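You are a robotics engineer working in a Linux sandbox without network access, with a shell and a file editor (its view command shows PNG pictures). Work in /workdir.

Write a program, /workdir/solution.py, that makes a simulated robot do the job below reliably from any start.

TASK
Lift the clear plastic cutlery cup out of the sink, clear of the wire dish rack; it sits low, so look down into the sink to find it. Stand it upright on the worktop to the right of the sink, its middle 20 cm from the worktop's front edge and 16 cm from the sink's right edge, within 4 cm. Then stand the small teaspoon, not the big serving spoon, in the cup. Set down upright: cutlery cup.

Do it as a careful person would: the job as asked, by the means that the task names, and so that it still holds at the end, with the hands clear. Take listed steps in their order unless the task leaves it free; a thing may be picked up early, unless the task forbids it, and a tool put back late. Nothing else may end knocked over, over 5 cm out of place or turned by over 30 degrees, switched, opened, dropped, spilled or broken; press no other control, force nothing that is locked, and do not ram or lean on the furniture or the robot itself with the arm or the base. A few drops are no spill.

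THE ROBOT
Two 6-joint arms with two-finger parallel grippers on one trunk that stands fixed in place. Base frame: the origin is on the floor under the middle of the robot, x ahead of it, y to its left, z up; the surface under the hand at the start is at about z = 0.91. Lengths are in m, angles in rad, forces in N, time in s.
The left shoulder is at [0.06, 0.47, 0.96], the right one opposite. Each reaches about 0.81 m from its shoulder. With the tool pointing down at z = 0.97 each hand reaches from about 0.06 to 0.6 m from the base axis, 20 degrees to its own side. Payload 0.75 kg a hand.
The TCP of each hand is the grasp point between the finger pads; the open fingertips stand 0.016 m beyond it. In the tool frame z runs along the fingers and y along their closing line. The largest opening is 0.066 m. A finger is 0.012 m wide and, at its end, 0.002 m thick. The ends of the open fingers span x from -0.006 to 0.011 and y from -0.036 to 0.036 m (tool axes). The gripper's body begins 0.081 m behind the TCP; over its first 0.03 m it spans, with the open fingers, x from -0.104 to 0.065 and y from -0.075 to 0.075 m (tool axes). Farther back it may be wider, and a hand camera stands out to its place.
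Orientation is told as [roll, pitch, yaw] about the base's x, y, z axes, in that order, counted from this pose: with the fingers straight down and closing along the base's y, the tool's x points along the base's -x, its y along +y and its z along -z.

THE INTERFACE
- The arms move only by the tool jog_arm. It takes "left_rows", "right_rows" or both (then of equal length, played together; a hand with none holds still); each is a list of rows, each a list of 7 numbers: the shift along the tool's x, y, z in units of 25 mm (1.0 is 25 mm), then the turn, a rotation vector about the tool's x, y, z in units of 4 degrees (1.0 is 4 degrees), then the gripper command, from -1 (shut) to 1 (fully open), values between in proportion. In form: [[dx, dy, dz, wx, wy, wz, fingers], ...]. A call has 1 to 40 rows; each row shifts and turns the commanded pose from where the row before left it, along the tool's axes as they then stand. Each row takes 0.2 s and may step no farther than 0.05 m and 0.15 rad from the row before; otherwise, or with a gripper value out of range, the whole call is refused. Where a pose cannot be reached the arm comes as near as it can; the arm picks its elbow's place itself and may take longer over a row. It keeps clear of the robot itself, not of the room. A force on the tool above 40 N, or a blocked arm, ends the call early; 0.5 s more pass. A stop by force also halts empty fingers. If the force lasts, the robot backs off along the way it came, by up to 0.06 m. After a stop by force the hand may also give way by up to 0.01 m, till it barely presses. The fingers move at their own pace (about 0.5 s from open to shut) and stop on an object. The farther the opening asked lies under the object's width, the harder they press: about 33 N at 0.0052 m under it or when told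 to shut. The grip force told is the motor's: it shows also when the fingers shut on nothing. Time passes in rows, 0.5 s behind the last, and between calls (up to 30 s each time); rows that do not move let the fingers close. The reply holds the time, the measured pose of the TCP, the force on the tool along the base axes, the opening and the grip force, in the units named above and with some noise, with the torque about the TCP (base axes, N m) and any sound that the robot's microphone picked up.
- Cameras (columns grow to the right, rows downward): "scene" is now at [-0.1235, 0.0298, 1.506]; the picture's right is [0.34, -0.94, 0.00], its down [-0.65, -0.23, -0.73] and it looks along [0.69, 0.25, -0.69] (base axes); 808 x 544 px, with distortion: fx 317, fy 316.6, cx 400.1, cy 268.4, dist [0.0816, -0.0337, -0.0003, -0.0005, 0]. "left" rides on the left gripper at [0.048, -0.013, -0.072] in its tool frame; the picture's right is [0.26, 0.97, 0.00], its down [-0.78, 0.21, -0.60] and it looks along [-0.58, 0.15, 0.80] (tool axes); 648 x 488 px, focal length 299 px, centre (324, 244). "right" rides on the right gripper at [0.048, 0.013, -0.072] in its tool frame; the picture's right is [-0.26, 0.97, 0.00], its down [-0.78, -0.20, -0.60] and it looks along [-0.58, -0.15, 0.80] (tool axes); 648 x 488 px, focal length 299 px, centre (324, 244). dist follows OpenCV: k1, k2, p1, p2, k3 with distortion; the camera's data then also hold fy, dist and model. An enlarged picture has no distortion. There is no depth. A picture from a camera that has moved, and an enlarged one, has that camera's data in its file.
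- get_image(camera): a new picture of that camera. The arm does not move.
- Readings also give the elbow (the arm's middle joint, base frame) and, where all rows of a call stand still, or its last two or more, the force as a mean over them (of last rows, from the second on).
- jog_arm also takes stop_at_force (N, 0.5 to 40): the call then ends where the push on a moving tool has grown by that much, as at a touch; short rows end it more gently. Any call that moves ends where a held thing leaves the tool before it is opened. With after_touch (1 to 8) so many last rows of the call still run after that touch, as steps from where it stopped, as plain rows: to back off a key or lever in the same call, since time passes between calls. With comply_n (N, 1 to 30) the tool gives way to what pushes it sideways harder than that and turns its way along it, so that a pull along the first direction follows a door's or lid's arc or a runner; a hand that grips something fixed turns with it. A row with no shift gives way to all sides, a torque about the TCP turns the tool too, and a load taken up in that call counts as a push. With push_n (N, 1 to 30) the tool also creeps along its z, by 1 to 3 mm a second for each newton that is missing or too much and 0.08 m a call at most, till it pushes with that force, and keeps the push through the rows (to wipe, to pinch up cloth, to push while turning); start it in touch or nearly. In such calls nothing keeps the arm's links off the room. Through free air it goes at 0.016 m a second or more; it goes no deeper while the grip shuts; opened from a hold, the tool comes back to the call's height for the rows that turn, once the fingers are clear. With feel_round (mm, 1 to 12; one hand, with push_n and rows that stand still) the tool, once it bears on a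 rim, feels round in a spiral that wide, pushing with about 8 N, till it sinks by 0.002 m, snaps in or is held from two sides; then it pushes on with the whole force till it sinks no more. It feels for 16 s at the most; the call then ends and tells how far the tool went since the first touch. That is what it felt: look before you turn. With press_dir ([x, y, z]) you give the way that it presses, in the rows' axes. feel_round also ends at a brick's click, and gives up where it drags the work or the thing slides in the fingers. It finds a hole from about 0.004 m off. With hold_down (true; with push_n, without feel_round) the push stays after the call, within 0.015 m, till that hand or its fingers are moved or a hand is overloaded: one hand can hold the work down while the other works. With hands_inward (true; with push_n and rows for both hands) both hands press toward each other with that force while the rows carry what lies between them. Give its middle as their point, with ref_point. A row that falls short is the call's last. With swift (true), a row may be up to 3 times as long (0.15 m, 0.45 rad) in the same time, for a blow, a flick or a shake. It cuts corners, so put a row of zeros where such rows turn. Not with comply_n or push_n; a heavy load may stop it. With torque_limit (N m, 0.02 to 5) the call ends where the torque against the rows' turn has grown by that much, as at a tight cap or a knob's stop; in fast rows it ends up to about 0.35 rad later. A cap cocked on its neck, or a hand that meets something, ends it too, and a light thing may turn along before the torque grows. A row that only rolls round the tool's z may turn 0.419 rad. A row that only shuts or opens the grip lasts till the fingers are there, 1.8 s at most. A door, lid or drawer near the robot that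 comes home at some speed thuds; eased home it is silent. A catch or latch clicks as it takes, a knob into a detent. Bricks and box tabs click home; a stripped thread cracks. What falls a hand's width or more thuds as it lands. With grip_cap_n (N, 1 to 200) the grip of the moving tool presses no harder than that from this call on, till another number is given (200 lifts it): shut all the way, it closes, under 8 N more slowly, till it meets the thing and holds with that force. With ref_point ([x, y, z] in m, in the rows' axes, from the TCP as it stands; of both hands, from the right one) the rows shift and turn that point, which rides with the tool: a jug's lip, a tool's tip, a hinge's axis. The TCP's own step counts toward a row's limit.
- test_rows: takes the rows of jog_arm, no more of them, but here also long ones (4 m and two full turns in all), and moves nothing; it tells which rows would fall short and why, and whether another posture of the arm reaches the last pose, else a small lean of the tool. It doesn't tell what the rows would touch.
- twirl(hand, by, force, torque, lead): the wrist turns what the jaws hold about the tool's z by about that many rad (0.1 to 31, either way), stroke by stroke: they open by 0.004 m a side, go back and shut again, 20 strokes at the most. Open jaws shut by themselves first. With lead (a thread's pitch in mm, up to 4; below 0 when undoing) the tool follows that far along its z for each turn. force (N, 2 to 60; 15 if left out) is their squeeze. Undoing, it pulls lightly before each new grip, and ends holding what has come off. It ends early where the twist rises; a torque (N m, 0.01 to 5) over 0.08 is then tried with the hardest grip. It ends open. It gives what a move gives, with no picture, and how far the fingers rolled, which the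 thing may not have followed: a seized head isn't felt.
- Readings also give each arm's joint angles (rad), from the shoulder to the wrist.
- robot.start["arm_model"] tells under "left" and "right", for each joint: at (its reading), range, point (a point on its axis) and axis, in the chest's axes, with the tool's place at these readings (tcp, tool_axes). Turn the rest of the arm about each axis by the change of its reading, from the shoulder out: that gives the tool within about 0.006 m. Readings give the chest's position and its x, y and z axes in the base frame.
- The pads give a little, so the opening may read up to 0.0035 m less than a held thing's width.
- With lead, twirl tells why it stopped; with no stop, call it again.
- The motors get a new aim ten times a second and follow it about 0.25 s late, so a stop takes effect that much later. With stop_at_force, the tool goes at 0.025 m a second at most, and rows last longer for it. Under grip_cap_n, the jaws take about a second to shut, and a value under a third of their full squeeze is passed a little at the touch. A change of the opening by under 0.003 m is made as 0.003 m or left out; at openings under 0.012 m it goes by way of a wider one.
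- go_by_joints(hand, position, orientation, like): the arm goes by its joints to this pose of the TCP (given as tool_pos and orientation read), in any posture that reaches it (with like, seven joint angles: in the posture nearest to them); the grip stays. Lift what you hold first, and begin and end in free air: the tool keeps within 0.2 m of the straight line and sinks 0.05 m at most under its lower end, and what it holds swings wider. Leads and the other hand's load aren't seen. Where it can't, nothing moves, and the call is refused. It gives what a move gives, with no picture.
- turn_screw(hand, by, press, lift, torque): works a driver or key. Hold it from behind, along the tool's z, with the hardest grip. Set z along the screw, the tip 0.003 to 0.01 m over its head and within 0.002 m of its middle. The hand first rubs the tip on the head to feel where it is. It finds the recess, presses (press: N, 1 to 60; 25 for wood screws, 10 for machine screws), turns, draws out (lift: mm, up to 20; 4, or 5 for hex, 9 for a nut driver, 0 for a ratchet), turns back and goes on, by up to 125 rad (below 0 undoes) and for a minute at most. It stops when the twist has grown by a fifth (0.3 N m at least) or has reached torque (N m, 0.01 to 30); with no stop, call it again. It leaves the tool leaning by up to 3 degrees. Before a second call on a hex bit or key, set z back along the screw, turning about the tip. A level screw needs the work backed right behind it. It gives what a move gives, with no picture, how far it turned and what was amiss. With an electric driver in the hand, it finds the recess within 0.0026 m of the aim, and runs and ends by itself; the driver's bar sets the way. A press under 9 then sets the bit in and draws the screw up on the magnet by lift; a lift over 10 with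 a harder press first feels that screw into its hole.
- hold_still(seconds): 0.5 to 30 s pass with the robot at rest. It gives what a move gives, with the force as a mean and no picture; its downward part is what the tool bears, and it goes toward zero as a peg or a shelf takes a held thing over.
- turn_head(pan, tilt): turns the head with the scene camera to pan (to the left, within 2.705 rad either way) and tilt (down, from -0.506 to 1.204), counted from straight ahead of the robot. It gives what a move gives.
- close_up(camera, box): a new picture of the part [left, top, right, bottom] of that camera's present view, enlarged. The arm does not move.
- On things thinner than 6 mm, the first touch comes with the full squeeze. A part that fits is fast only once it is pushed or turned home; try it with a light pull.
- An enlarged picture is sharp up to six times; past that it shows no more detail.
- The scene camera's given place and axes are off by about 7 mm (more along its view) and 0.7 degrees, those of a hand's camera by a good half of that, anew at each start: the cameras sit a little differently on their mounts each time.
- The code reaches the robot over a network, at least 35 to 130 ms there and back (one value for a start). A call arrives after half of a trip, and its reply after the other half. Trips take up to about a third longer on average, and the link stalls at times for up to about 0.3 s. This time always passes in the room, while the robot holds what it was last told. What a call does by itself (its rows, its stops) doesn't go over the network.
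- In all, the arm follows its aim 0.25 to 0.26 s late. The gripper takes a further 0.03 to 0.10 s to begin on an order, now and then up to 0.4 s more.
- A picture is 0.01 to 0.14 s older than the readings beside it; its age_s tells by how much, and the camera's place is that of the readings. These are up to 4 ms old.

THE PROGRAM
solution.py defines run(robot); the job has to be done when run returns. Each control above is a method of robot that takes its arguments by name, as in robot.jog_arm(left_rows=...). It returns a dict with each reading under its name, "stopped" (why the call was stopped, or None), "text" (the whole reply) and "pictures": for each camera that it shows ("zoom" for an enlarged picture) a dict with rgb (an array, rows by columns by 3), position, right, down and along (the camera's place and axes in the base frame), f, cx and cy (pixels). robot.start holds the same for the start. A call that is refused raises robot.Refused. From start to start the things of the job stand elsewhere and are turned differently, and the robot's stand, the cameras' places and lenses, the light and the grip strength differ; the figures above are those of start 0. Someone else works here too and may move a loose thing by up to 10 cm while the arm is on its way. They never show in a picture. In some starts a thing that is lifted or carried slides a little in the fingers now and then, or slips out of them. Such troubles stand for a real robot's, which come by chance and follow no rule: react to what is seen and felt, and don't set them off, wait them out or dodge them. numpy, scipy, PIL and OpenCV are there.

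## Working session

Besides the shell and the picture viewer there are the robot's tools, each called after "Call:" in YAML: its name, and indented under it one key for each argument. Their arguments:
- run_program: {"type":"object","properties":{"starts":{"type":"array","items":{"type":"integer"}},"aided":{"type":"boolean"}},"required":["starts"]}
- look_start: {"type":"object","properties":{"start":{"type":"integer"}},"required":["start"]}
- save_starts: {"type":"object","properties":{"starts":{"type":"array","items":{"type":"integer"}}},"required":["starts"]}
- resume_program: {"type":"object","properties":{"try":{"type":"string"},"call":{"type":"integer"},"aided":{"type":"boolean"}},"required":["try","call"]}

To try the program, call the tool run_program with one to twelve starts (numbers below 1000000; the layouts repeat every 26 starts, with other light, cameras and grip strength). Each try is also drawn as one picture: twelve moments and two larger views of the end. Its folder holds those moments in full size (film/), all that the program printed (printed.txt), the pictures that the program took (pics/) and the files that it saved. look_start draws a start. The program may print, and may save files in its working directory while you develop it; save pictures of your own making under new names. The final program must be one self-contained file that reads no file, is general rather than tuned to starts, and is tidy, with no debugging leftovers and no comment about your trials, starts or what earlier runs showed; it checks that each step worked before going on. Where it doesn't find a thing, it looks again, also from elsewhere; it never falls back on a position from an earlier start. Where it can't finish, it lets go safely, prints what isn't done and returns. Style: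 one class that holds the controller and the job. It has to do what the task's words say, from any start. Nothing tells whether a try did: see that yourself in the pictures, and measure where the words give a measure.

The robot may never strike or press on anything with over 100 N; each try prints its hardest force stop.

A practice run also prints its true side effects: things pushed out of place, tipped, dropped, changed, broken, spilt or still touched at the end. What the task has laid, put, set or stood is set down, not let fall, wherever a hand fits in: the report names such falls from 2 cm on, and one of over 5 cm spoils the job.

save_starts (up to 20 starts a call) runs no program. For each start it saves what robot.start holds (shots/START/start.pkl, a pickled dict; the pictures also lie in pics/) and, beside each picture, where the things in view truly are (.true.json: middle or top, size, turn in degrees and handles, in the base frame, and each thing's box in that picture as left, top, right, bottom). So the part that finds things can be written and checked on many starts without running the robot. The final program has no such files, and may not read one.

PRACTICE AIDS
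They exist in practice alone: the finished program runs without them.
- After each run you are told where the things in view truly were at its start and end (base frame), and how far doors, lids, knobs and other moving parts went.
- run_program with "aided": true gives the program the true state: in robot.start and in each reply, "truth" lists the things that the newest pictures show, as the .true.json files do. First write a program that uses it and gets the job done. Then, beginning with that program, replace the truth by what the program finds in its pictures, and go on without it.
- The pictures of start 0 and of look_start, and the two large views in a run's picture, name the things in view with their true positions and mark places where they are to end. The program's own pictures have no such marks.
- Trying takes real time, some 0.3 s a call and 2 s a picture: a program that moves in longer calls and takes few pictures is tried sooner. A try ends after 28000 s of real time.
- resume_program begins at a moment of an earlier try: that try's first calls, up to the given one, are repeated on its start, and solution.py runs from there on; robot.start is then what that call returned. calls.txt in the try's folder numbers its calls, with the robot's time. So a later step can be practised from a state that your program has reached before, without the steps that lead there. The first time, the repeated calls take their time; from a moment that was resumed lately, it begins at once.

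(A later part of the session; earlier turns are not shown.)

```bash
cd /workdir; ls; ls src; wc -l src/*; cat final.sh build.sh lg.sh
```

```text
ab.pkl
ba.pkl
ba.py
base.py
build.sh
cand0.pkl
cand1.pkl
cands.pkl
d6.pkl
e1.py
e2.py
e3.py
e4.py
e5.py
e6.py
e7.py
e8.py
ed.py
ed1.py
ed2.py
ed3.py
final.sh
fitk.py
force.py
k6.pkl
kin.py
lg.sh
lib.py
mont.py
old
p1.py
p2.py
p3.py
p4.py
p5.py
p6.py
p7.py
p8.py
pics
runs
sh.py
shm.py
shots
solution.py
src
st.py
start0
t1.py
t10.py
t11.py
t12.py
t13.py
t14.py
t15.py
t16.py
t17.py
t18.py
t19.py
t2.py
t20.py
t21.py
t22.py
t23.py
t23_0.txt
t23_1.txt
t24.py
t25.py
t26.py
t27.py
t28.py
t29.py
t3.py
t30.py
t30_0.txt
t30_1.txt
t4.py
t5.py
t6.py
t7.py
t8.py
t9.py
tab.py
tab2.py
tidy1.py
tips.py
v
v.png
vis.py
10_geometry.py
20_camera.py
30_shapes.py
40_grasps.py
50_control.py
60_job.py
  198 src/10_geometry.py
  229 src/20_camera.py
  198 src/30_shapes.py
   74 src/40_grasps.py
  381 src/50_control.py
  388 src/60_job.py
 1468 total
#!/bin/bash
# final build: src without the log lines
cd /workdir; python - <<'PY'
import glob,re
t=''.join(open(f).read() for f in sorted(glob.glob('src/*.py')))
t=re.sub(r'\n\ndef log\(\*words\):\n.*\n','',t)
t=''.join(l for l in t.splitlines(True) if not re.match(r'\s*(if min\(lacking\) > 0: )?log\(',l))
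assert not re.search(r'(?<!np\.)\blog\(',t)
open('solution.py','w').write(t)
PY
#!/bin/bash
cat src/*.py "$@" > solution.py
#!/bin/bash
# compact log view
python - "$@" <<'PY'
import sys,re
t=open(f'/workdir/runs/{sys.argv[1]}/log.txt').read()
t=re.sub(r'\n    settle (\S+)',r' s\1',t);t=t.replace('cutlery cup','cup').replace('teaspoon','sp');t=re.sub(r' +',' ',t).replace('. ',' ').replace('.]',']').replace('[ ','[')
t=re.sub(r'\n (?!find cup)',' |',t)
L=t.split('\n');a,b=(int(x) for x in (sys.argv[2:]+['0','999'])[:2]) if len(sys.argv)>2 else (0,999)
print('\n'.join(L[a:b]))
PY
```

```bash
cd /workdir; cat src/60_job.py
```

```text
    @staticmethod
    def match(views, shape, guesses, depth=0.001):
        """The best fit of a resting thing; `depth` is how unsure its height is."""
        return fit(views, shape, guesses, np.array([0.005, 0.005, depth, *np.radians([shape.rocks, 1, 3])]))

    def match_again(self, view, shape, pose, depth):
        """The best fit of a thing that is at `pose` or has been pushed a little way from there."""
        view = self.bare_worktop(view) if shape is self.spoon_shape else view
        pushed, _ = search(view, shape, pose, (-0.1, -0.1), (0.1, 0.1), keep=3, turns=range(-32, 33, 4))
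        return self.match([view], shape, [pose, *pushed], depth)

    def candidates(self, view, shape):
        """Likely poses of a thing that has its middle on the worktop, and isn't far from a hand camera."""
        guesses, scores = search(view, shape, self.sink, (self.edge, -0.6), (0.28, 0.15), keep=120)
        valid = origin(inverted(self.sink) @ guesses)[:, :2].min(1) < -0.015
        if view.camera in HANDS:
            valid &= norm(origin(guesses) - origin(view.pose)) < 0.55
        if shape is self.spoon_shape:
            scores = scores - 2 * np.array([clutter(view, guess) for guess in guesses])
        return list(guesses[valid][np.argsort(-scores[valid])[:6]])

    def closer(self, view, shape, found):
        """A promising fit, made again in an enlarged picture."""
        if found.support < 0.7 * shape.sure:
            return found
        view = self.zoom_on(placed(found.pose, shape.middle), view=view)
        return self.match([self.bare_worktop(view) if shape is self.spoon_shape else view], shape,
                          [found.pose, found.pose @ frame(turn(Z, np.pi), 0)])

    def find_cup(self, view, last=None):
        """Where a view shows the cup on the worktop; a little less proof will do near its `last` place."""
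        shape = self.cup_shape
        guesses = self.candidates(view, shape) + ([] if last is None else [last])
        if not guesses:
            return None
        found = self.closer(view, shape, self.match([view], shape, guesses))
        log("  find cup", view.camera, "%.2f" % found.support, origin(found.pose).round(3), round(np.degrees(heading(axes(found.pose)[:, 0]))))
        expected = last is not None and norm(origin(found.pose) - origin(last)) < 0.025
        return levelled(found.pose, TOP) if found.support > (0.8 if expected else 1) * shape.sure else None

    def find_spoon(self, view):
        """Where a view shows the teaspoon lying on the worktop; crockery around a likeness counts against it."""
        shape, view = self.spoon_shape, self.bare_worktop(view)
        fits = [self.match([view], shape, [guess]) for guess in self.candidates(view, shape)]
        if not fits:
            return None

        def proof(result):
            return result.support - 2 * clutter(view, result.pose)

        found = self.closer(view, shape, max(fits, key=proof))
        log("  find sp", view.camera, "%.2f %.2f" % (found.support, clutter(view, found.pose)), origin(found.pose).round(3), round(np.degrees(heading(axes(found.pose)[:, 0]))))
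        return levelled(found.pose, TOP) if proof(found) > shape.sure else None

    def look_down(self, hand, target, distance):
        pose = self.viewpoint(hand, target, distance)
        return self.picture(hand) if pose is not None and self.travel(hand, pose) else None

    def look_over_worktop(self, find):
        """Search the worktop with the hand cameras."""
        for hand, u, v in (("right", 0.05, -0.2), ("left", 0.0, -0.03), ("right", 0.2, -0.2), ("right", 0.05, -0.42)):
            view = self.look_down(hand, placed(self.sink, np.array([u, v, 0])), 0.36)
            pose = None if view is None else find(view)
            self.park(hand)
            if pose is not None:
                return pose
        return None

    def look_into_sink(self):
        """Search the sink for the cup from above, at all depths."""
        for u, v in ((0.13, 0.13), (0.09, 0.09), (0.2, 0.2), (0.13, 0.33)):
            view = self.look_down("left", placed(self.sink, np.array([u, v, -0.15])), 0.33)
            if view is None:
                continue
            guesses = [guess for depth in (0.3, 0.26, 0.22, 0.18) for guess in search(
                view, self.cup_shape, shifted(self.sink, -depth * Z), (0.04, 0.04), (u + 0.17, v + 0.17), keep=3)[0]]
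            found = self.match([view], self.cup_shape, guesses, depth=0.015)
            log("  sink", "%.2f %.2f" % (found.support, found.quality), origin(found.pose).round(3))
            if found.support > 0.55:
                return levelled(found.pose, origin(found.pose)[2])
        self.park("left")
        return None

    def spoon_stands(self):
        """Whether the cup, compared with its picture when empty, now has the spoon standing in it.

        It takes more proof if the spoon left the fingers before its bowl was on the cup's floor.
        """
        view, poses = changes(self.zoom_on_goal(), self.empty_cup), leaning_in(self.cup, 6000)
        support, _ = edge_support([edge_maps(view, self.goal)], self.spoon_shape, poses, 2)
        found = fit([view], self.spoon_shape, poses[np.argsort(-support)[:4]],
                    np.array([0.002, 0.002, 0.002, *np.radians([15, 2, 2])]))
        log("  stands %.2f" % found.support)
        return found.support > (0.3 if self.delivered else 0.8)

    # ----------------------------------------------------------- handling

    def holding(self):
        return self.state[self.held.hand + "_opening"] > 0.0005

    def carried(self):
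        return self.tool(self.held.hand) @ inverted(self.held.grasp)

    def settle(self, hand, reach):
        """Lower the tool step by step, by `reach` at most, until it falls behind because something stops it."""
        start, drops, least = self.tool(hand), np.arange(0, reach, 0.0015), 0
        path = inverse(self.arms[hand], shifted(start, -drops[:, None] * Z))
        for before, q, drop in zip(path, path[1:], drops[1:]):
            if np.isnan(q).any() or not self.jog(hand, self.rows_for(hand, self.lead[hand] + [before, q])):
                break
            self.aim[hand] = q
            lag = drop - (origin(start) - origin(self.tool(hand)))[2]
            least = min(least, lag)
            log("    settle %.1f" % (1e3 * lag))
            if lag - least > 0.004:
                break
        self.relax(hand)

    def hover(self, hand, shape, pose, grasp):
        """Bring the open hand over its grasp and see from there where the thing is now."""
        depth, lost = TOP - origin(pose)[2], "the %s is no longer where it was" % shape.name
        for _ in range(3):
            above = backed(pose @ grasp, 0.075)
            if depth > 0.01 and origin(self.tool(hand))[2] > TOP:
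                require(self.travel(hand, shifted(above, max(depth - 0.07, 0) * Z)), "no way over the sink")
            require((depth > 0.01 or self.travel(hand, above)) and self.move(hand, above, within=0.003),
                    "no way to the " + shape.name)
            found = self.match_again(self.picture(hand), shape, pose, 0.005 if depth > 0.01 else 0.001)
            log("  hover %.2f %.2f" % (found.quality, found.visible), (difference(pose, found.pose) * [1e3, 1e3, 1e3, 57, 57, 57]).round())
            require(found.quality > 0.75 * shape.sure and found.visible > 0.35, lost)
            found = levelled(found.pose, origin(found.pose)[2] if depth > 0.01 else TOP)
            shift, pose = norm(origin(found @ grasp) - origin(pose @ grasp)), found
            require(shift < 0.04, lost)
            if shift < 0.015:
                return pose
        raise RuntimeError(lost)

    def lift(self, hand, shape, pose, height):
        """Pinch the thing at `pose` and raise it that high over the worktop."""
        opening = self.grip(hand, SHUT)
        log("  shut %.4f" % opening)
        require(0.0005 < opening < 0.012, "the fingers missed the " + shape.name)
        tool = self.tool(hand)
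        self.held = Record(hand=hand, shape=shape, grasp=inverted(pose) @ tool, home=pose)
        rise = TOP - origin(pose)[2] + height
        for up, step in ((0.03, 0.008), (rise, 0.02)):
            require(self.move(hand, shifted(tool, up * Z), step) and self.holding(),
                    "the %s did not come up" % shape.name)

    def carry(self, targets, raised, preference):
        """Take what is held over the target that suits the arm best, and return this target."""
        hand, tools, overs = self.held.hand, targets @ self.held.grasp, raised @ self.held.grasp
        ease = self.ease(hand, [tools, backed(tools, 0.07), overs], self.cup, touching=True)
        best = np.where(ease > 0, np.minimum(ease, 0.5) + preference, -9).argmax()
        log("  carry %.2f" % ease[best], best)
        require(ease[best] > 0 and self.travel(hand, overs[best], step=0.025) and self.holding(),
                "the %s did not get to its place" % self.held.shape.name)
        return targets[best]

    def carry_over(self, target, height):
        """Carry to that height over a place on the worktop, turned and drawn in as little as the arm needs."""
        angles = np.radians([0, -10, 10, -20, 20, -35, 35, -60, 60])
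        inward = unit((self.arms[self.held.hand].shoulder - origin(target)) * [1, 1, 0])
        targets = target @ frame(turn(Z, angles), 0)
        targets = np.concatenate([targets, shifted(targets, 0.01 * inward)])
        return self.carry(targets, shifted(targets, height * Z), -0.3 * np.r_[np.abs(angles), np.abs(angles) + 1])

    def release(self, hand, opening):
        """Part the fingers a little, draw them back and up, and only then open them wide."""
        self.grip(hand, max(opening, self.opening[hand]))
        self.held = None
        self.move(hand, backed(self.tool(hand), 0.075), step=0.015)
        low = TOP + 0.07 - origin(self.tool(hand))[2]
        if low > 0:
            self.move(hand, shifted(self.tool(hand), low * Z))
        self.grip(hand, OPEN)

    def set_down(self, target):
        """Lower what is held until it rests on the target, and leave it there."""
        hand, shape, tool = self.held.hand, self.held.shape, target @ self.held.grasp
        require(self.move(hand, shifted(tool, 0.022 * Z), step=0.015) and self.holding()
                and self.move(hand, shifted(tool, 0.009 * Z), step=0.005), "the %s did not come down" % shape.name)
        self.settle(hand, 0.032 if shape is self.cup_shape else 0.011)
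        log("  down", (1e3 * (origin(self.tool(hand)) - origin(tool))).round(1))
        if shape is self.cup_shape:
            self.cup = target
        self.release(hand, shape.ajar)

    def check_held_cup(self):
        """See whether the cup has slid or swung in the fingers."""
        hand, cup = self.held.hand, self.carried()
        found = fit([self.picture(hand), self.zoom_on(placed(cup, self.cup_shape.middle))], self.cup_shape,
                    [shifted(cup, -slide * Z) for slide in (0, 0.012, 0.024)],
                    np.array([0.004, 0.0012, 0.005, *np.radians([0.7, 3, 0.7])]), self.held.grasp)
        log("  held cup %.2f %.2f" % (found.quality, found.visible), (difference(cup, found.pose) * [1e3, 1e3, 1e3, 57, 57, 57]).round())
        if found.quality > 0.33 and found.visible > 0.25:
            self.held.grasp = inverted(found.pose) @ self.tool(hand)

    def check_held_spoon(self):
        """See that the cup is still there, and whether the spoon has slid or swung in the fingers."""
        spoon, tool = self.carried(), self.tool(self.held.hand)
        view = self.zoom_on(origin(spoon), origin(self.cup) + 0.08 * Z)
        cup = self.match([view], self.cup_shape, [self.cup])
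        log("  cup below %.2f %.2f" % (cup.quality, cup.visible), (difference(self.cup, cup.pose) * [1e3, 1e3, 1e3, 57, 57, 57]).round())
        require(cup.visible < 0.3 or (cup.quality > 0.3 and norm(origin(cup.pose) - origin(self.cup)) < 0.012),
                "the cutlery cup is no longer where it was")
        if unhidden(view, project(view, placed(spoon, self.spoon_shape.points))).mean() < 0.6:
            log("  spoon hidden")
            return
        pinch = frame(np.eye(3), placed(self.held.grasp, FINGERTIP - 0.004 * Z))
        swings = frame(turn(Y, np.radians([-10, 0, 10, 20, 30])), 0)
        rolls = [0] if self.state[self.held.hand + "_opening"] > 0.004 else [0, 90, -90]
        found = max((fit([view], self.spoon_shape, spoon @ pinch @ swings @ roll @ inverted(pinch),
                         np.array([0.004, 0.0007, 0.002, *np.radians([2, 4, 0.3])]), pinch @ inverted(roll))
                     for roll in frame(turn(X, np.radians(rolls)), 0)), key=lambda result: result.support)
        log("  held spoon %.2f %.2f" % (found.quality, found.visible), (difference(spoon, found.pose) * [1e3, 1e3, 1e3, 57, 57, 57]).round())
        if found.quality > 0.7 and found.visible > 0.5:
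            R = from_rotvec(np.cross(axes(spoon)[:, 0], axes(found.pose)[:, 0])) @ axes(spoon)
            self.held.grasp = inverted(frame(R, placed(found.pose, SPOON_TIP) - R @ SPOON_TIP)) @ tool

    def move_cup(self, plan):
        require(plan.ease > 0, "no arm can take the cutlery cup to its place")
        log("CUP", plan.hand, "%.2f" % plan.ease, plan.final, plan.grasp, origin(plan.target).round(3), "t", round(self.state["time_s"]))
        self.park("right" if plan.hand == "left" else "left")
        hand, shape, grasp = plan.hand, self.cup_shape, self.cup_grasps.poses[plan.grasp]
        self.cup_grasps.costs[plan.grasp] += 0.3
        cup = self.hover(hand, shape, self.cup, grasp)
        self.grip(hand, shape.ajar)
        require(self.move(hand, cup @ grasp, step=0.012, within=0.002), "the fingers did not get over the cup's wall")
        self.cup = None
        self.lift(hand, shape, cup, 0.035)
        self.check_held_cup()
        target = self.carry_over(plan.target, 0.035)
        self.check_held_cup()
        self.set_down(self.carry_over(target, 0.03))
        self.cup_grasps.costs[plan.grasp] -= 0.3

    def move_spoon(self, plan):
        log("SPOON", plan.hand, "%.2f" % plan.ease, plan.final, plan.grasp, self.spoon_grasps.poses[plan.grasp][:3, 2:].T.round(3).tolist(), origin(plan.target).round(3), "t", round(self.state["time_s"]))
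        hand, shape, grasp = plan.hand, self.spoon_shape, self.spoon_grasps.poses[plan.grasp]
        self.spoon_grasps.costs[plan.grasp] += 0.3
        spoon = self.hover(hand, shape, self.spoon, grasp)
        self.grip(hand, shape.ajar)
        require(self.move(hand, shifted(spoon @ grasp, 0.018 * Z), within=0.0015)
                and self.move(hand, shifted(spoon @ grasp, 0.006 * Z), step=0.005),
                "the fingers did not get down to the teaspoon")
        self.settle(hand, 0.015)
        log("  table", (1e3 * (origin(inverted(spoon) @ self.tool(hand)) - origin(grasp))).round(1))
        self.spoon = None
        self.lift(hand, shape, spoon, 0.05)
        if plan.final:
            self.stand_spoon(plan.target)
        else:
            self.set_down(self.carry_over(plan.target, 0.045))
        self.spoon_grasps.costs[plan.grasp] -= 0.3

    def stand_spoon(self, planned):
        """Lower the held spoon into the cup until its bowl is on the floor, and let it lean on the rim."""
        hand, targets = self.held.hand, standing_in(self.cup)
        preference = -0.3 * norm(to_rotvec(transposed(axes(planned)) @ axes(targets)))
        self.carry(targets, entering(targets), preference)
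        self.check_held_spoon()
        tool = self.carry(targets, entering(targets), preference) @ self.held.grasp
        require(self.move(hand, shifted(tool, 0.012 * Z), step=0.012) and self.move(hand, tool, step=0.003),
                "the teaspoon did not go into the cup")
        log("  in", (1e3 * (origin(self.tool(hand)) - origin(tool))).round(1), self.state[hand + "_opening"])
        self.delivered = self.holding()
        self.relax(hand)
        self.release(hand, self.spoon_shape.ajar)

    def put_back(self):
        """Return what is held to where it was taken from."""
        home, hand = self.held.home, self.held.hand
        if norm((origin(self.carried()) - origin(home))[:2]) > 0.02:
            self.travel(hand, shifted(home @ self.held.grasp, (TOP + 0.04 - origin(home)[2]) * Z), step=0.025)
        require(norm((origin(self.carried()) - origin(home))[:2]) < 0.02, "no way back")
        self.set_down(home)

    def let_go(self):
        """After a mishap, put back what is still held, or else lower it where it is, and take the hand away."""
        for _ in range(3):
            with suppress(*self.troubles):
                if self.held and self.holding():
                    self.put_back()
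        for hand in HANDS:
            with suppress(*self.troubles):
                if self.held and self.held.hand == hand and self.holding():
                    self.settle(hand, 0.3)
                if self.opening[hand] < OPEN or origin(self.tool(hand))[2] < TOP + 0.05:
                    self.release(hand, self.spoon_shape.ajar)

    # ------------------------------------------------------------ the job

    def prepare(self):
        for hand in HANDS:
            self.move(hand, self.parking(hand), step=0.04)
        self.survey()
        self.map_things(self.zoom_on_worktop())
        self.measure_goal(self.calibrate())
        log("goal", self.goal.round(4), "t", round(self.state["time_s"]))

    def cup_on_worktop(self):
        return self.cup is not None and origin(self.cup)[2] > TOP - 0.01

    def cup_in_place(self, within=0.02):
        return self.cup is not None and norm(origin(self.cup) - self.goal) < within

    def next_step(self):
        """With both arms out of the way, see how things stand and do what is due; True when nothing is."""
        require(all([self.park(hand) for hand in HANDS]), "an arm can't get out of the way")
        view = self.zoom_on_worktop()
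        last = self.cup if self.cup_on_worktop() else None
        self.cup = self.find_cup(view, last)
        if self.cup is None and last is not None:
            self.cup = self.look_over_worktop(self.find_cup)
        if self.empty_cup is not None and self.cup_in_place(0.027):
            if self.spoon_stands():
                return True
            self.delivered = False
        if not self.delivered:
            self.spoon = self.find_spoon(view)
            if self.spoon is None:
                self.spoon = self.look_over_worktop(self.find_spoon)
        self.map_things(view)
        if self.cup_in_place():
            self.spoon_step()
        else:
            self.cup_step()
        return False

    def cup_step(self):
        """Bring the cup toward its place, once the spoon lies where it can be taken afterwards."""
        plan = None if self.spoon is None else self.plan_spoon(frame(np.eye(3), self.goal))
        if plan is not None and plan.ease > 0 and not plan.final:
            self.move_spoon(plan)
            return
        if self.cup is None:
            self.cup = self.look_into_sink()
        if self.cup is None:
            self.cup = self.look_over_worktop(self.find_cup)
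        require(self.cup is not None, "the cutlery cup is not to be seen")
        if not self.cup_in_place():
            self.move_cup(self.plan_cup())

    def cup_in_the_way(self):
        """Whether the cup may hide the spoon, or leaves the hands too little room to take it."""
        if self.spoon is None:
            return self.cup_asides == 0
        raised = shifted(self.spoon, 0.05 * Z)
        beside, without = (self.eases(self.spoon_grasps, self.spoon, raised, cup).max() for cup in (self.cup, None))
        return self.cup_asides < 3 and beside < 0.25 and without > max(beside + 0.1, 0)

    def spoon_step(self):
        """Bring the spoon toward the cup, or first set the cup aside."""
        if self.cup_in_the_way():
            self.cup_asides += 1
            self.move_cup(self.plan_cup(aside=True))
            return
        require(self.spoon is not None, "the teaspoon is not to be seen")
        plan = self.plan_spoon(self.cup)
        require(plan.ease > 0, "no arm can take the teaspoon")
        if plan.final:
            self.empty_cup = self.zoom_on_goal()
        self.move_spoon(plan)

    def run(self):
        setbacks = 0
        for _ in range(26):
            try:
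                if self.goal is None:
                    self.prepare()
                if self.next_step():
                    print("Done: the cutlery cup stands in its place with the teaspoon in it.")
                    return
            except self.troubles as trouble:
                print("Setback:", trouble)
                log("SETBACK", trouble)
                self.let_go()
                setbacks += 1
                if setbacks == 12:
                    break
        print("Not done:", "standing the teaspoon in the cup." if self.cup_in_place()
              else "placing the cutlery cup and standing the teaspoon in it.")


def run(robot):
    CutleryJob(robot).run()
```

```bash
cd /workdir; cat src/50_control.py
```

```text
# ----------------------------------------------------------------- the job

class CutleryJob:
    """Controller for the two arms, and the job."""

    def __init__(self, robot):
        self.robot = robot
        self.state = robot.start
        self.troubles = RuntimeError, ValueError, robot.Refused
        chest = np.array(robot.start["chest position"])
        self.arms = {h: read_arm(robot.start["arm_model"][h], chest) for h in HANDS}
        self.errors = {camera: np.zeros(12) for camera in (*HANDS, "scene")}
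        self.mount = {h: inverted(self.tool(h)) @ make_view(robot.start["pictures"][h], h, None).told for h in HANDS}
        self.leading = {h: np.zeros(6) for h in HANDS}
        self.lead = {h: np.zeros(6) for h in HANDS}
        self.aim = {h: self.joints(h) for h in HANDS}
        self.opening = {h: OPEN for h in HANDS}
        self.cup_shape, self.spoon_shape = cup_shape(), spoon_shape()
        self.cup_grasps, self.spoon_grasps = cup_grasps(), spoon_grasps()
        self.overview = self.sink = self.edge = self.goal = self.things = None
        self.cup = self.spoon = self.held = self.empty_cup = None
        self.cup_asides, self.delivered = 0, False

    # ------------------------------------------------------------- motion

    def readings(self, hand):
        return np.array(self.state[hand + "_joint angles"])[JOINTS]

    def joints(self, hand):
        return self.readings(hand) + self.errors[hand][:6]

    def tool(self, hand):
        return forward(self.arms[hand], self.joints(hand))

    def follow(self, hand, path):
        """Take the joints along a path, leading each by its sag and friction."""
        side, aim, commands = self.leading[hand], self.joints(hand), []
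        for q in path:
            moving = ((q - aim) * side > 0) | (np.abs(q - aim) > 0.002)
            side, aim = np.where(moving, np.sign(q - aim), side), np.where(moving, q, aim)
            commands.append(aim + side * FRICTION - SAG)
        rows = self.rows_for(hand, [self.joints(hand) + self.lead[hand], *commands])
        self.leading[hand], self.lead[hand], self.aim[hand] = side, side * FRICTION - SAG, aim
        return self.jog(hand, rows)

    def relax(self, hand):
        """Stop pressing on what the last move ran into."""
        rows = self.rows_for(hand, [self.aim[hand] + self.lead[hand], self.joints(hand) - SAG])
        self.leading[hand], self.lead[hand], self.aim[hand] = np.zeros(6), -SAG, self.joints(hand)
        return self.jog(hand, rows)

    def rows_for(self, hand, commands):
        poses, rows = forward(self.arms[hand], np.array(commands) - self.errors[hand][:6]), []
        for start, end in zip(poses, poses[1:]):
            change = difference(start, end)
            count = int(max(norm(change[:3]) / 0.048, norm(change[3:]) / 0.145)) + 1
            parts = between(start, end, np.linspace(0, 1, count + 1))
            rows += list(difference(parts[:-1], parts[1:]) / np.repeat([0.025, np.radians(4)], 3))
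        return rows

    def jog(self, hand, rows):
        """Play rows with the fingers as set; False if the robot ended them early."""
        fingers = 2 * self.opening[hand] / OPEN - 1
        for first in range(0, len(rows), 40):
            batch = [[*map(float, row), fingers] for row in rows[first:first + 40]]
            self.state = self.robot.jog_arm(**{hand + "_rows": batch})
            if self.state["stopped"]:
                log("STOPPED", self.state["stopped"])
                self.aim[hand] = self.joints(hand)
                if "now the measured" in self.state["stopped"]:  # the robot has reset its commanded pose
                    self.lead[hand] = np.zeros(6)
                return False
        return True

    def grip(self, hand, opening):
        self.opening[hand] = opening
        self.jog(hand, np.zeros((2, 6)))
        return self.state[hand + "_opening"]

    def shares(self, hand, end, step):
        change = difference(self.tool(hand), end)
        return eased(int(max(norm(change[:3]), 0.25 * norm(change[3:])) / step) + 2)

    def move(self, hand, pose, step=0.02, within=None):
        """Straight move, trimmed afterwards until the TCP is `within` that distance."""
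        for _ in range(4 if within else 1):
            path = inverse(self.arms[hand], between(self.tool(hand), pose, self.shares(hand, pose, step)))
            if not self.smooth(hand, path) or not self.follow(hand, path):
                return False
            if within and norm(origin(self.tool(hand)) - origin(pose)) < within:
                break
        return True

    def smooth(self, hand, path):
        return bool((np.abs(np.diff([self.joints(hand), *path], axis=0)) < 0.6).all())

    def travel(self, hand, pose, step=0.035, squeeze=0.004):
        """Move through free air: straight if that is clear, else by the joints in a rising arc.

        The way may lack `squeeze` of the room that is wanted around it.
        """
        start, end = self.joints(hand), inverse(self.arms[hand], pose)
        if np.isnan(end).any():
            return False
        paths = [inverse(self.arms[hand], between(self.tool(hand), pose, self.shares(hand, pose, step)))]
        for rise in (0, 0.08, 0.16, 0.3, 0.45, 0.65):
            t = eased(int(max(len(paths[0]), np.abs(end - start).max() / 0.15) + 16 * rise) + 1)[:, None]
            paths.append(start + t * (end - start) - rise * np.minimum(1, 4 * np.minimum(t, 1 - t)) * np.eye(6)[1])
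        ends = np.array([start, end])
        if slack(paths[0]).min() < min(0.1, slack(ends).min() - 0.03) or not self.smooth(hand, paths[0]):
            del paths[0]
        room, places = self.clearance(hand, ends, self.cup), origin(forward(self.arms[hand], ends))
        lacking = []
        for path in paths:
            away = norm(origin(forward(self.arms[hand], path))[:, None] - places)
            wanted = np.minimum((room - 0.004 + 0.2 * away).min(1), 0.025)
            lacking.append(max((wanted - self.clearance(hand, path, self.cup)).max(), 0))
        if min(lacking) > 0: log("travel", hand, np.round(lacking, 3), room.round(3))
        return min(lacking) < squeeze and self.follow(hand, paths[np.argmin(lacking)])

    def parking(self, hand):
        shoulder = self.arms[hand].shoulder
        outward = turn(Z, 0.4 * np.sign(shoulder[1]))
        return frame(outward @ TOOL_DOWN, shoulder * [1, 1, 0] + outward @ [0.25, 0, TOP + 0.24])

    def park(self, hand):
        parked = norm(origin(self.tool(hand)) - origin(self.parking(hand))) < 0.03
        return parked or self.travel(hand, self.parking(hand), squeeze=0.012)

    # ----------------------------------------------------------- planning

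    def above_worktop(self, points):
        """Distance from the worktop and from the sink's walls."""
        local = placed(inverted(self.sink), points)
        return gap(local[..., :2].min(-1), local[..., 2])

    def from_things(self, points):
        """Distance from what else stands on the worktop."""
        local = placed(inverted(self.sink), points)
        cells = np.clip((local[..., :2] - WORK_AREA[0]) / 0.002, 0, np.array(self.things.shape) - 1).astype(int)
        return np.minimum(gap(self.things[cells[..., 0], cells[..., 1]], local[..., 2] - 0.10),
                          self.edge + BACK_ROW - local[..., 0])

    def clearance(self, hand, q, cup, touching=False):
        """Least distance of hand, forearm and load from the room; `touching` frees fingertips and load."""
        arm = self.arms[hand]
        tools = forward(arm, q)
        wrist = origin(backed(tools, arm.hand))[:, None]
        links = np.concatenate([wrist + 0.04 * axes(tools)[:, None, :, 2],
                                wrist + np.linspace(0, 0.6, 4)[:, None] * (elbow_of(arm, q)[:, None] - wrist)], 1)
        load = [placed(inverted(self.held.grasp), self.held.shape.lowest)] if self.held and not touching else []
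        points = np.concatenate([links, placed(tools, np.concatenate([BODY, *load, FINGERS]))], 1)
        worktop = self.above_worktop(points)
        walls = np.ones_like(worktop) if cup is None else from_cup(points, cup)
        if touching:
            worktop[:, -len(FINGERS):] = walls[:, -len(FINGERS):6 - len(FINGERS)] = 1
        room = np.min([worktop, walls, self.from_things(points)], 0)
        room[:, :links.shape[1]] -= 0.04
        return room.min(1)

    def ease(self, hand, pose_sets, cup, touching=False):
        """How comfortably the arm takes all poses of a set: 1 is ample, 0 and less impossible."""
        q = inverse(self.arms[hand], np.array(pose_sets))
        score = np.minimum(slack(q).min(0) / 0.3, 1)
        for postures in q:
            able = score > 0
            room = self.clearance(hand, postures[able], cup, touching)
            score[able] = np.minimum(score[able], np.where(room > 0.006, room / 0.025, 0))
        return score

    def eases(self, grasps, poses, raised, cup=None):
        """For each hand, the ease of each grasp (columns) on a thing at each pose (rows) and raised from there."""
        tools = np.reshape(poses, (-1, 1, 4, 4)) @ grasps.poses
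        ways = [tools, backed(tools, 0.07), np.reshape(raised, (-1, 1, 4, 4)) @ grasps.poses]
        scores = np.array([self.ease(hand, ways, cup, touching=True) for hand in HANDS])
        return np.where(scores > 0, scores / (1 + grasps.costs), -1)

    def viewpoint(self, hand, target, distance, swing=0.0, roam=0.0):
        """A comfortable tool pose from which the hand camera looks down on a point.

        With `roam` it may aim that far beside it, so as to see as much open worktop as it can.
        """
        count, random = 4000, np.random.default_rng(0)
        noise = random.normal(size=(6, count))
        sight = unit(np.array([-0.3, 0.0, 1.0]))
        yaw = heading(target - self.arms[hand].shoulder) + swing + 0.7 * noise[0]
        R = from_rotvec(random.normal(size=(count, 3)) * [0.3, 0.3, 0]) @ turn(Z, yaw) @ TOOL_DOWN
        aims = target + roam * noise[1:4].T * [1, 1, 0]
        eyes = aims - (distance + 0.04 * noise[4])[:, None] * (R @ sight)
        tools = frame(R, eyes - R @ origin(self.mount[hand]))
        cost = (np.arccos(-(R @ sight)[:, 2]) / 0.3) ** 2 + (noise[[0, 1, 2, 4] if roam else [0, 4]] ** 2).sum(0)
        if roam:
            around = np.array([[x, y, 0.016] for x in (-0.02, 0.004, 0.025) for y in (-0.05, 0, 0.05)])
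            spots = on_plane(eyes[:, None], placed(tools, around) - eyes[:, None], TOP)
            u, v, _ = np.moveaxis(placed(inverted(self.sink), spots), -1, 0)
            cost += 2.0 * ((u < self.edge) | (u > 0.35) | ((u > 0) & (v > 0))).sum(1)
        able = self.ease(hand, [tools, shifted(tools, -0.025 * Z)], self.cup)
        cost += 10 * (1 - able)
        return tools[np.where(able > 0.3, cost, np.inf).argmin()] if able.max() > 0.3 else None

    def spots(self, low, high):
        """Free points of the worktop within a rectangle in the sink's frame."""
        points = plane_grid(self.sink, low, high, 0.03).reshape(-1, 3)
        return points[self.from_things(points) > 0.09]

    @staticmethod
    def best_transfer(picks, puts, targets, final, bonus=0.0):
        """The hand, grasp and target with the most ease at both ends."""
        ease = np.minimum(picks, puts)
        if ease.size == 0:
            return Record(final=final, ease=-1)
        h, t, g = np.unravel_index(np.where(ease > 0, ease + 0.1 * (picks + puts) + bonus, -9).argmax(), ease.shape)
        return Record(hand=HANDS[h], grasp=g, target=targets[t], final=final, ease=ease[h, t, g])

    @staticmethod
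    def with_onward(rests, ends):
        """The eases at resting poses, each no more than that of going on from there to the end."""
        onward = np.minimum(rests, ends.max(1, keepdims=True)).max((0, 2))
        return np.minimum(rests, onward[:, None])

    def plan_cup(self, aside=False):
        """Straight to the goal if an arm can; else, or to get it `aside`, to a place from which one can."""
        grasps, depth = self.cup_grasps, TOP - origin(self.cup)[2]
        picks = self.eases(grasps, self.cup, shifted(self.cup, (depth + 0.035) * Z))
        if depth > 0.01:
            outward = np.radians(grasps.walls) + heading(axes(self.cup)[:, 0]) - heading(axes(self.sink)[:, 0])
            picks = np.where(np.cos(outward) > 0.7, picks, -1)
        goals = upright(self.goal, 36)
        ends = self.eases(grasps, goals, shifted(goals, 0.04 * Z))
        direct = self.best_transfer(picks, ends, goals, True)
        if direct.ease > 0.45 and not aside:
            return direct
        points = self.spots((self.edge + 0.06, -0.4 if aside else -0.25), (0.1, 0.03))
        local = placed(inverted(self.sink), points)
        points = points[(local[:, :2].min(1) < -0.05) & (from_spoon(points, self.spoon) > (0.14 if aside else 0.075))]
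        stops = upright(points, 12)
        rests = self.with_onward(self.eases(grasps, stops, shifted(stops, 0.04 * Z)), ends)
        local = placed(inverted(self.sink), origin(stops))
        footing = np.minimum(np.minimum(-local[:, :2].min(1), local[:, 0] - self.edge), 0.09)
        staged = self.best_transfer(picks, rests, stops, False, 5 * footing[:, None])
        return staged if aside or staged.ease > direct.ease + 0.15 else direct

    def plan_spoon(self, cup):
        """Into the cup if an arm can, else to a place from which one can; never left under or behind the cup."""
        grasps, goals, raised = self.spoon_grasps, standing_in(cup), shifted(self.spoon, 0.05 * Z)
        ends = np.where(grasps.alongs < -0.03, self.eases(grasps, goals, entering(goals), cup), -1)
        side_on = np.abs(axes(goals)[:, :, 1] @ unit(origin(cup) - origin(self.overview.pose)))
        toward_wall = np.cos(4 * heading(axes(inverted(cup) @ goals)[..., 0]))
        bonus = 0.3 * side_on + 0.2 * toward_wall + axes(goals)[:, 2, 0]
        direct = self.best_transfer(self.eases(grasps, self.spoon, raised, cup), ends, goals, True, bonus[:, None])
        eye = origin(self.overview.pose)
        behind = on_plane(eye, placed(cup, np.linspace(0, CUP_HEIGHT, 3)[:, None] * Z) - eye, TOP)
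        if cup is not self.cup and from_spoon(behind, self.spoon).min() < 0.095:
            direct.ease = -1
        if direct.ease > 0.45:
            return direct
        points = self.spots((self.edge + 0.09, -0.5), (0.12, -0.2))
        cups = np.array([origin(T) for T in (cup, self.cup) if T is not None])
        stops = upright(points[norm(points[:, None] - cups).min(1) > 0.18], 12)
        rests = self.with_onward(self.eases(grasps, stops, shifted(stops, 0.05 * Z), cup), ends)
        picks, way = self.eases(grasps, self.spoon, raised, self.cup), norm(origin(stops) - origin(self.spoon))
        footing = np.minimum(placed(inverted(self.sink), origin(stops))[:, 0] - self.edge, 0.18)
        staged = self.best_transfer(picks, rests, stops, False, (2 * footing - 0.3 * way)[:, None])
        return staged if staged.ease > direct.ease + 0.1 else direct

    # ------------------------------------------------------------ looking

    def picture(self, camera, box=None):
        """A new picture, or an enlarged part of one, with its camera's pose corrected."""
        if camera in HANDS:
            self.state = self.robot.hold_still(seconds=0.5)
        if box is None:
            picture = self.robot.get_image(camera=camera)["pictures"][camera]
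        else:
            picture = self.robot.close_up(camera=camera, box=box)["pictures"]["zoom"]
        view = make_view(picture, camera, self.readings(camera) if camera in HANDS else None)
        view.pose = corrected(view, self.arms, self.errors)
        parts = {h: arm_outlines(self.arms[h], self.joints(h), self.state[h + "_opening"]) for h in HANDS}
        view.hidden = covered(view, parts[camera][:2] if camera in HANDS else parts["left"] + parts["right"])
        return view

    def zoom(self, points, view=None):
        """An enlarged picture of some points, from the camera of a view or else from the scene camera."""
        view = self.overview if view is None or view.camera == "scene" else view
        pixels = project(view, np.reshape(points, (-1, 3)))
        size = np.array(view.rgb.shape[1::-1])
        half = size * np.clip((np.ptp(pixels, axis=0) / size).max(), 1 / 6, 1) / 2
        middle = np.clip((pixels.min(0) + pixels.max(0)) / 2, half, size - half)
        return self.picture(view.camera, [int(k) for k in (*(middle - half), *(middle + half))])

    def zoom_on(self, *points, view=None):
        return self.zoom(np.array(points)[:, None] + 0.08 * np.array([X, -X, Y, -Y, Z, -Z]), view)

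    def zoom_on_worktop(self):
        return self.zoom(placed(self.sink, np.array(list(itertools.product(*zip(*WORK_AREA), [0])))))

    def zoom_on_goal(self):
        return self.zoom_on(self.goal + 0.04 * Z, self.goal + 0.1 * Z)

    def survey(self):
        """Find the sink and the worktop's front edge with the scene camera."""
        for pan, tilt in ((0.0, 0.8), (0.3, 0.9), (-0.3, 0.7)):
            self.robot.turn_head(pan=pan, tilt=tilt)
            self.overview = self.picture("scene")
            self.sink = find_sink_corner(self.overview)
            if self.sink is None:
                continue
            away, left, _ = axes(self.sink).T
            edge = find_border(self.overview, origin(self.sink), left, away, (-0.5, 0.1), (-0.22, -0.03))
            if edge is not None:
                self.edge = (edge.point - origin(self.sink)) @ away
                return
        raise RuntimeError("the sink and the worktop's edge are not to be seen")

    def bare_worktop(self, view):
        """An undistorted view in which the sink, the cup and all beyond the front edge count as hidden."""
        pixels = np.stack(np.meshgrid(*map(np.arange, view.hidden.shape[::-1])), -1)
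        rays = np.dstack([(pixels - view.centre) / view.f, np.ones(view.hidden.shape)]) @ axes(view.pose).T
        rays[..., 2] = np.minimum(rays[..., 2], -0.01)
        spots = placed(inverted(self.sink), on_plane(origin(view.pose), rays, TOP))
        off = (spots[..., 0] < self.edge + 0.005) | (spots[..., :2].min(-1) > -0.005)
        for height in np.linspace(0, CUP_HEIGHT, 5) if self.cup_on_worktop() else ():
            beside = on_plane(origin(view.pose), rays, TOP + height) - origin(self.cup)
            off |= norm(beside[..., :2]) < 0.045 + 0.22 * height
        return altered(view, hidden=view.hidden | off)

    def map_things(self, view):
        """Map what else stands on the worktop; what the cup or an arm hides stays as it was."""
        grid = plane_grid(self.sink, *WORK_AREA, 0.002)
        u, v, _ = np.moveaxis(placed(inverted(self.sink), grid), -1, 0)
        things = find_things(view, grid) & (u > self.edge + 0.04) & (v < -0.02)
        if self.things is not None:
            things = np.where(unhidden(self.bare_worktop(view), project(view, grid)), things, self.things < 0)
        things &= from_spoon(grid, self.spoon) > 0.03
        self.things = 0.002 * (ndimage.distance_transform_edt(~things) - ndimage.distance_transform_edt(things)
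                               if things.any() else np.full(things.shape, 500))

    def calibrate(self):
        """Find the arms' joint offsets and the cameras' mounting errors from views of the worktop."""
        grid = plane_grid(self.sink, (self.edge + 0.02, -0.5), (0.33, 0.25), 0.001)
        u, v, _ = np.moveaxis(placed(inverted(self.sink), grid), -1, 0)
        open_top = (u < -0.015) | (v < -0.015)
        views = [self.zoom(placed(self.sink, np.array([[-0.14, -0.36, 0], [0.25, 0.04, 0], [-0.14, 0.04, 0]])))]
        for hand, across in (("right", -0.25), ("left", -0.12)):
            target = placed(self.sink, np.array([0.03, across, 0]))
            for swing, distance in ((-0.8, 0.27), (0.0, 0.21), (0.0, 0.31), (0.8, 0.25)):
                pose = self.viewpoint(hand, target, distance, swing, roam=0.06)
                if pose is not None and self.travel(hand, pose):
                    views.append(self.picture(hand))
            self.park(hand)
        specks = [speckles(view, grid, open_top) for view in views]
        matches = {(i, j): match_speckles(specks[i], specks[j]) for j in range(len(views)) for i in range(j)}
        matches = {pair: rays for pair, rays in matches.items() if rays is not None}
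        log("matches", len(matches), "of", len(views))
        linked = {views[k].camera for pair in matches for k in pair}
        require(linked >= set(HANDS), "the hand cameras show too little of the worktop")
        self.errors = solve_errors(views, matches, self.arms)
        for view in (self.overview, *views):
            view.pose = corrected(view, self.arms, self.errors)
        return views

    def measure_goal(self, views):
        """Settle the sink's frame and the front edge from calibrated views, and with them the cup's place."""
        corner, (away, left, _) = origin(self.sink), axes(self.sink).T
        borders = [find_border(self.overview, corner, *lie) for lie in (
            (away, -left, (0.04, 0.34), (-0.04, 0.05)), (left, -away, (0.04, 0.34), (-0.04, 0.05)))]
        if None not in borders:
            side, front = borders
            R = turn(Z, heading(side.way + np.cross(front.way, Z)))
            self.sink = frame(R, side.point + R[:, 0] * ((front.point - side.point) @ R[:, 0]))
        corner, (away, left, _) = origin(self.sink), axes(self.sink).T
        overhead = [view for view in views if (origin(view.pose) - corner) @ away > self.edge + 0.02]
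        edges = [find_border(view, corner, left, away, (-0.5, 0.2), (self.edge - 0.02, self.edge + 0.06))
                 for view in overhead]
        edges = [(edge.point - corner) @ away for edge in edges if edge is not None]
        log("edges", round(self.edge, 3), np.round(edges, 3))
        if edges:
            self.edge = np.median(edges)
        self.goal = placed(self.sink, np.array([self.edge + FROM_EDGE, -FROM_SINK, 0]))
```

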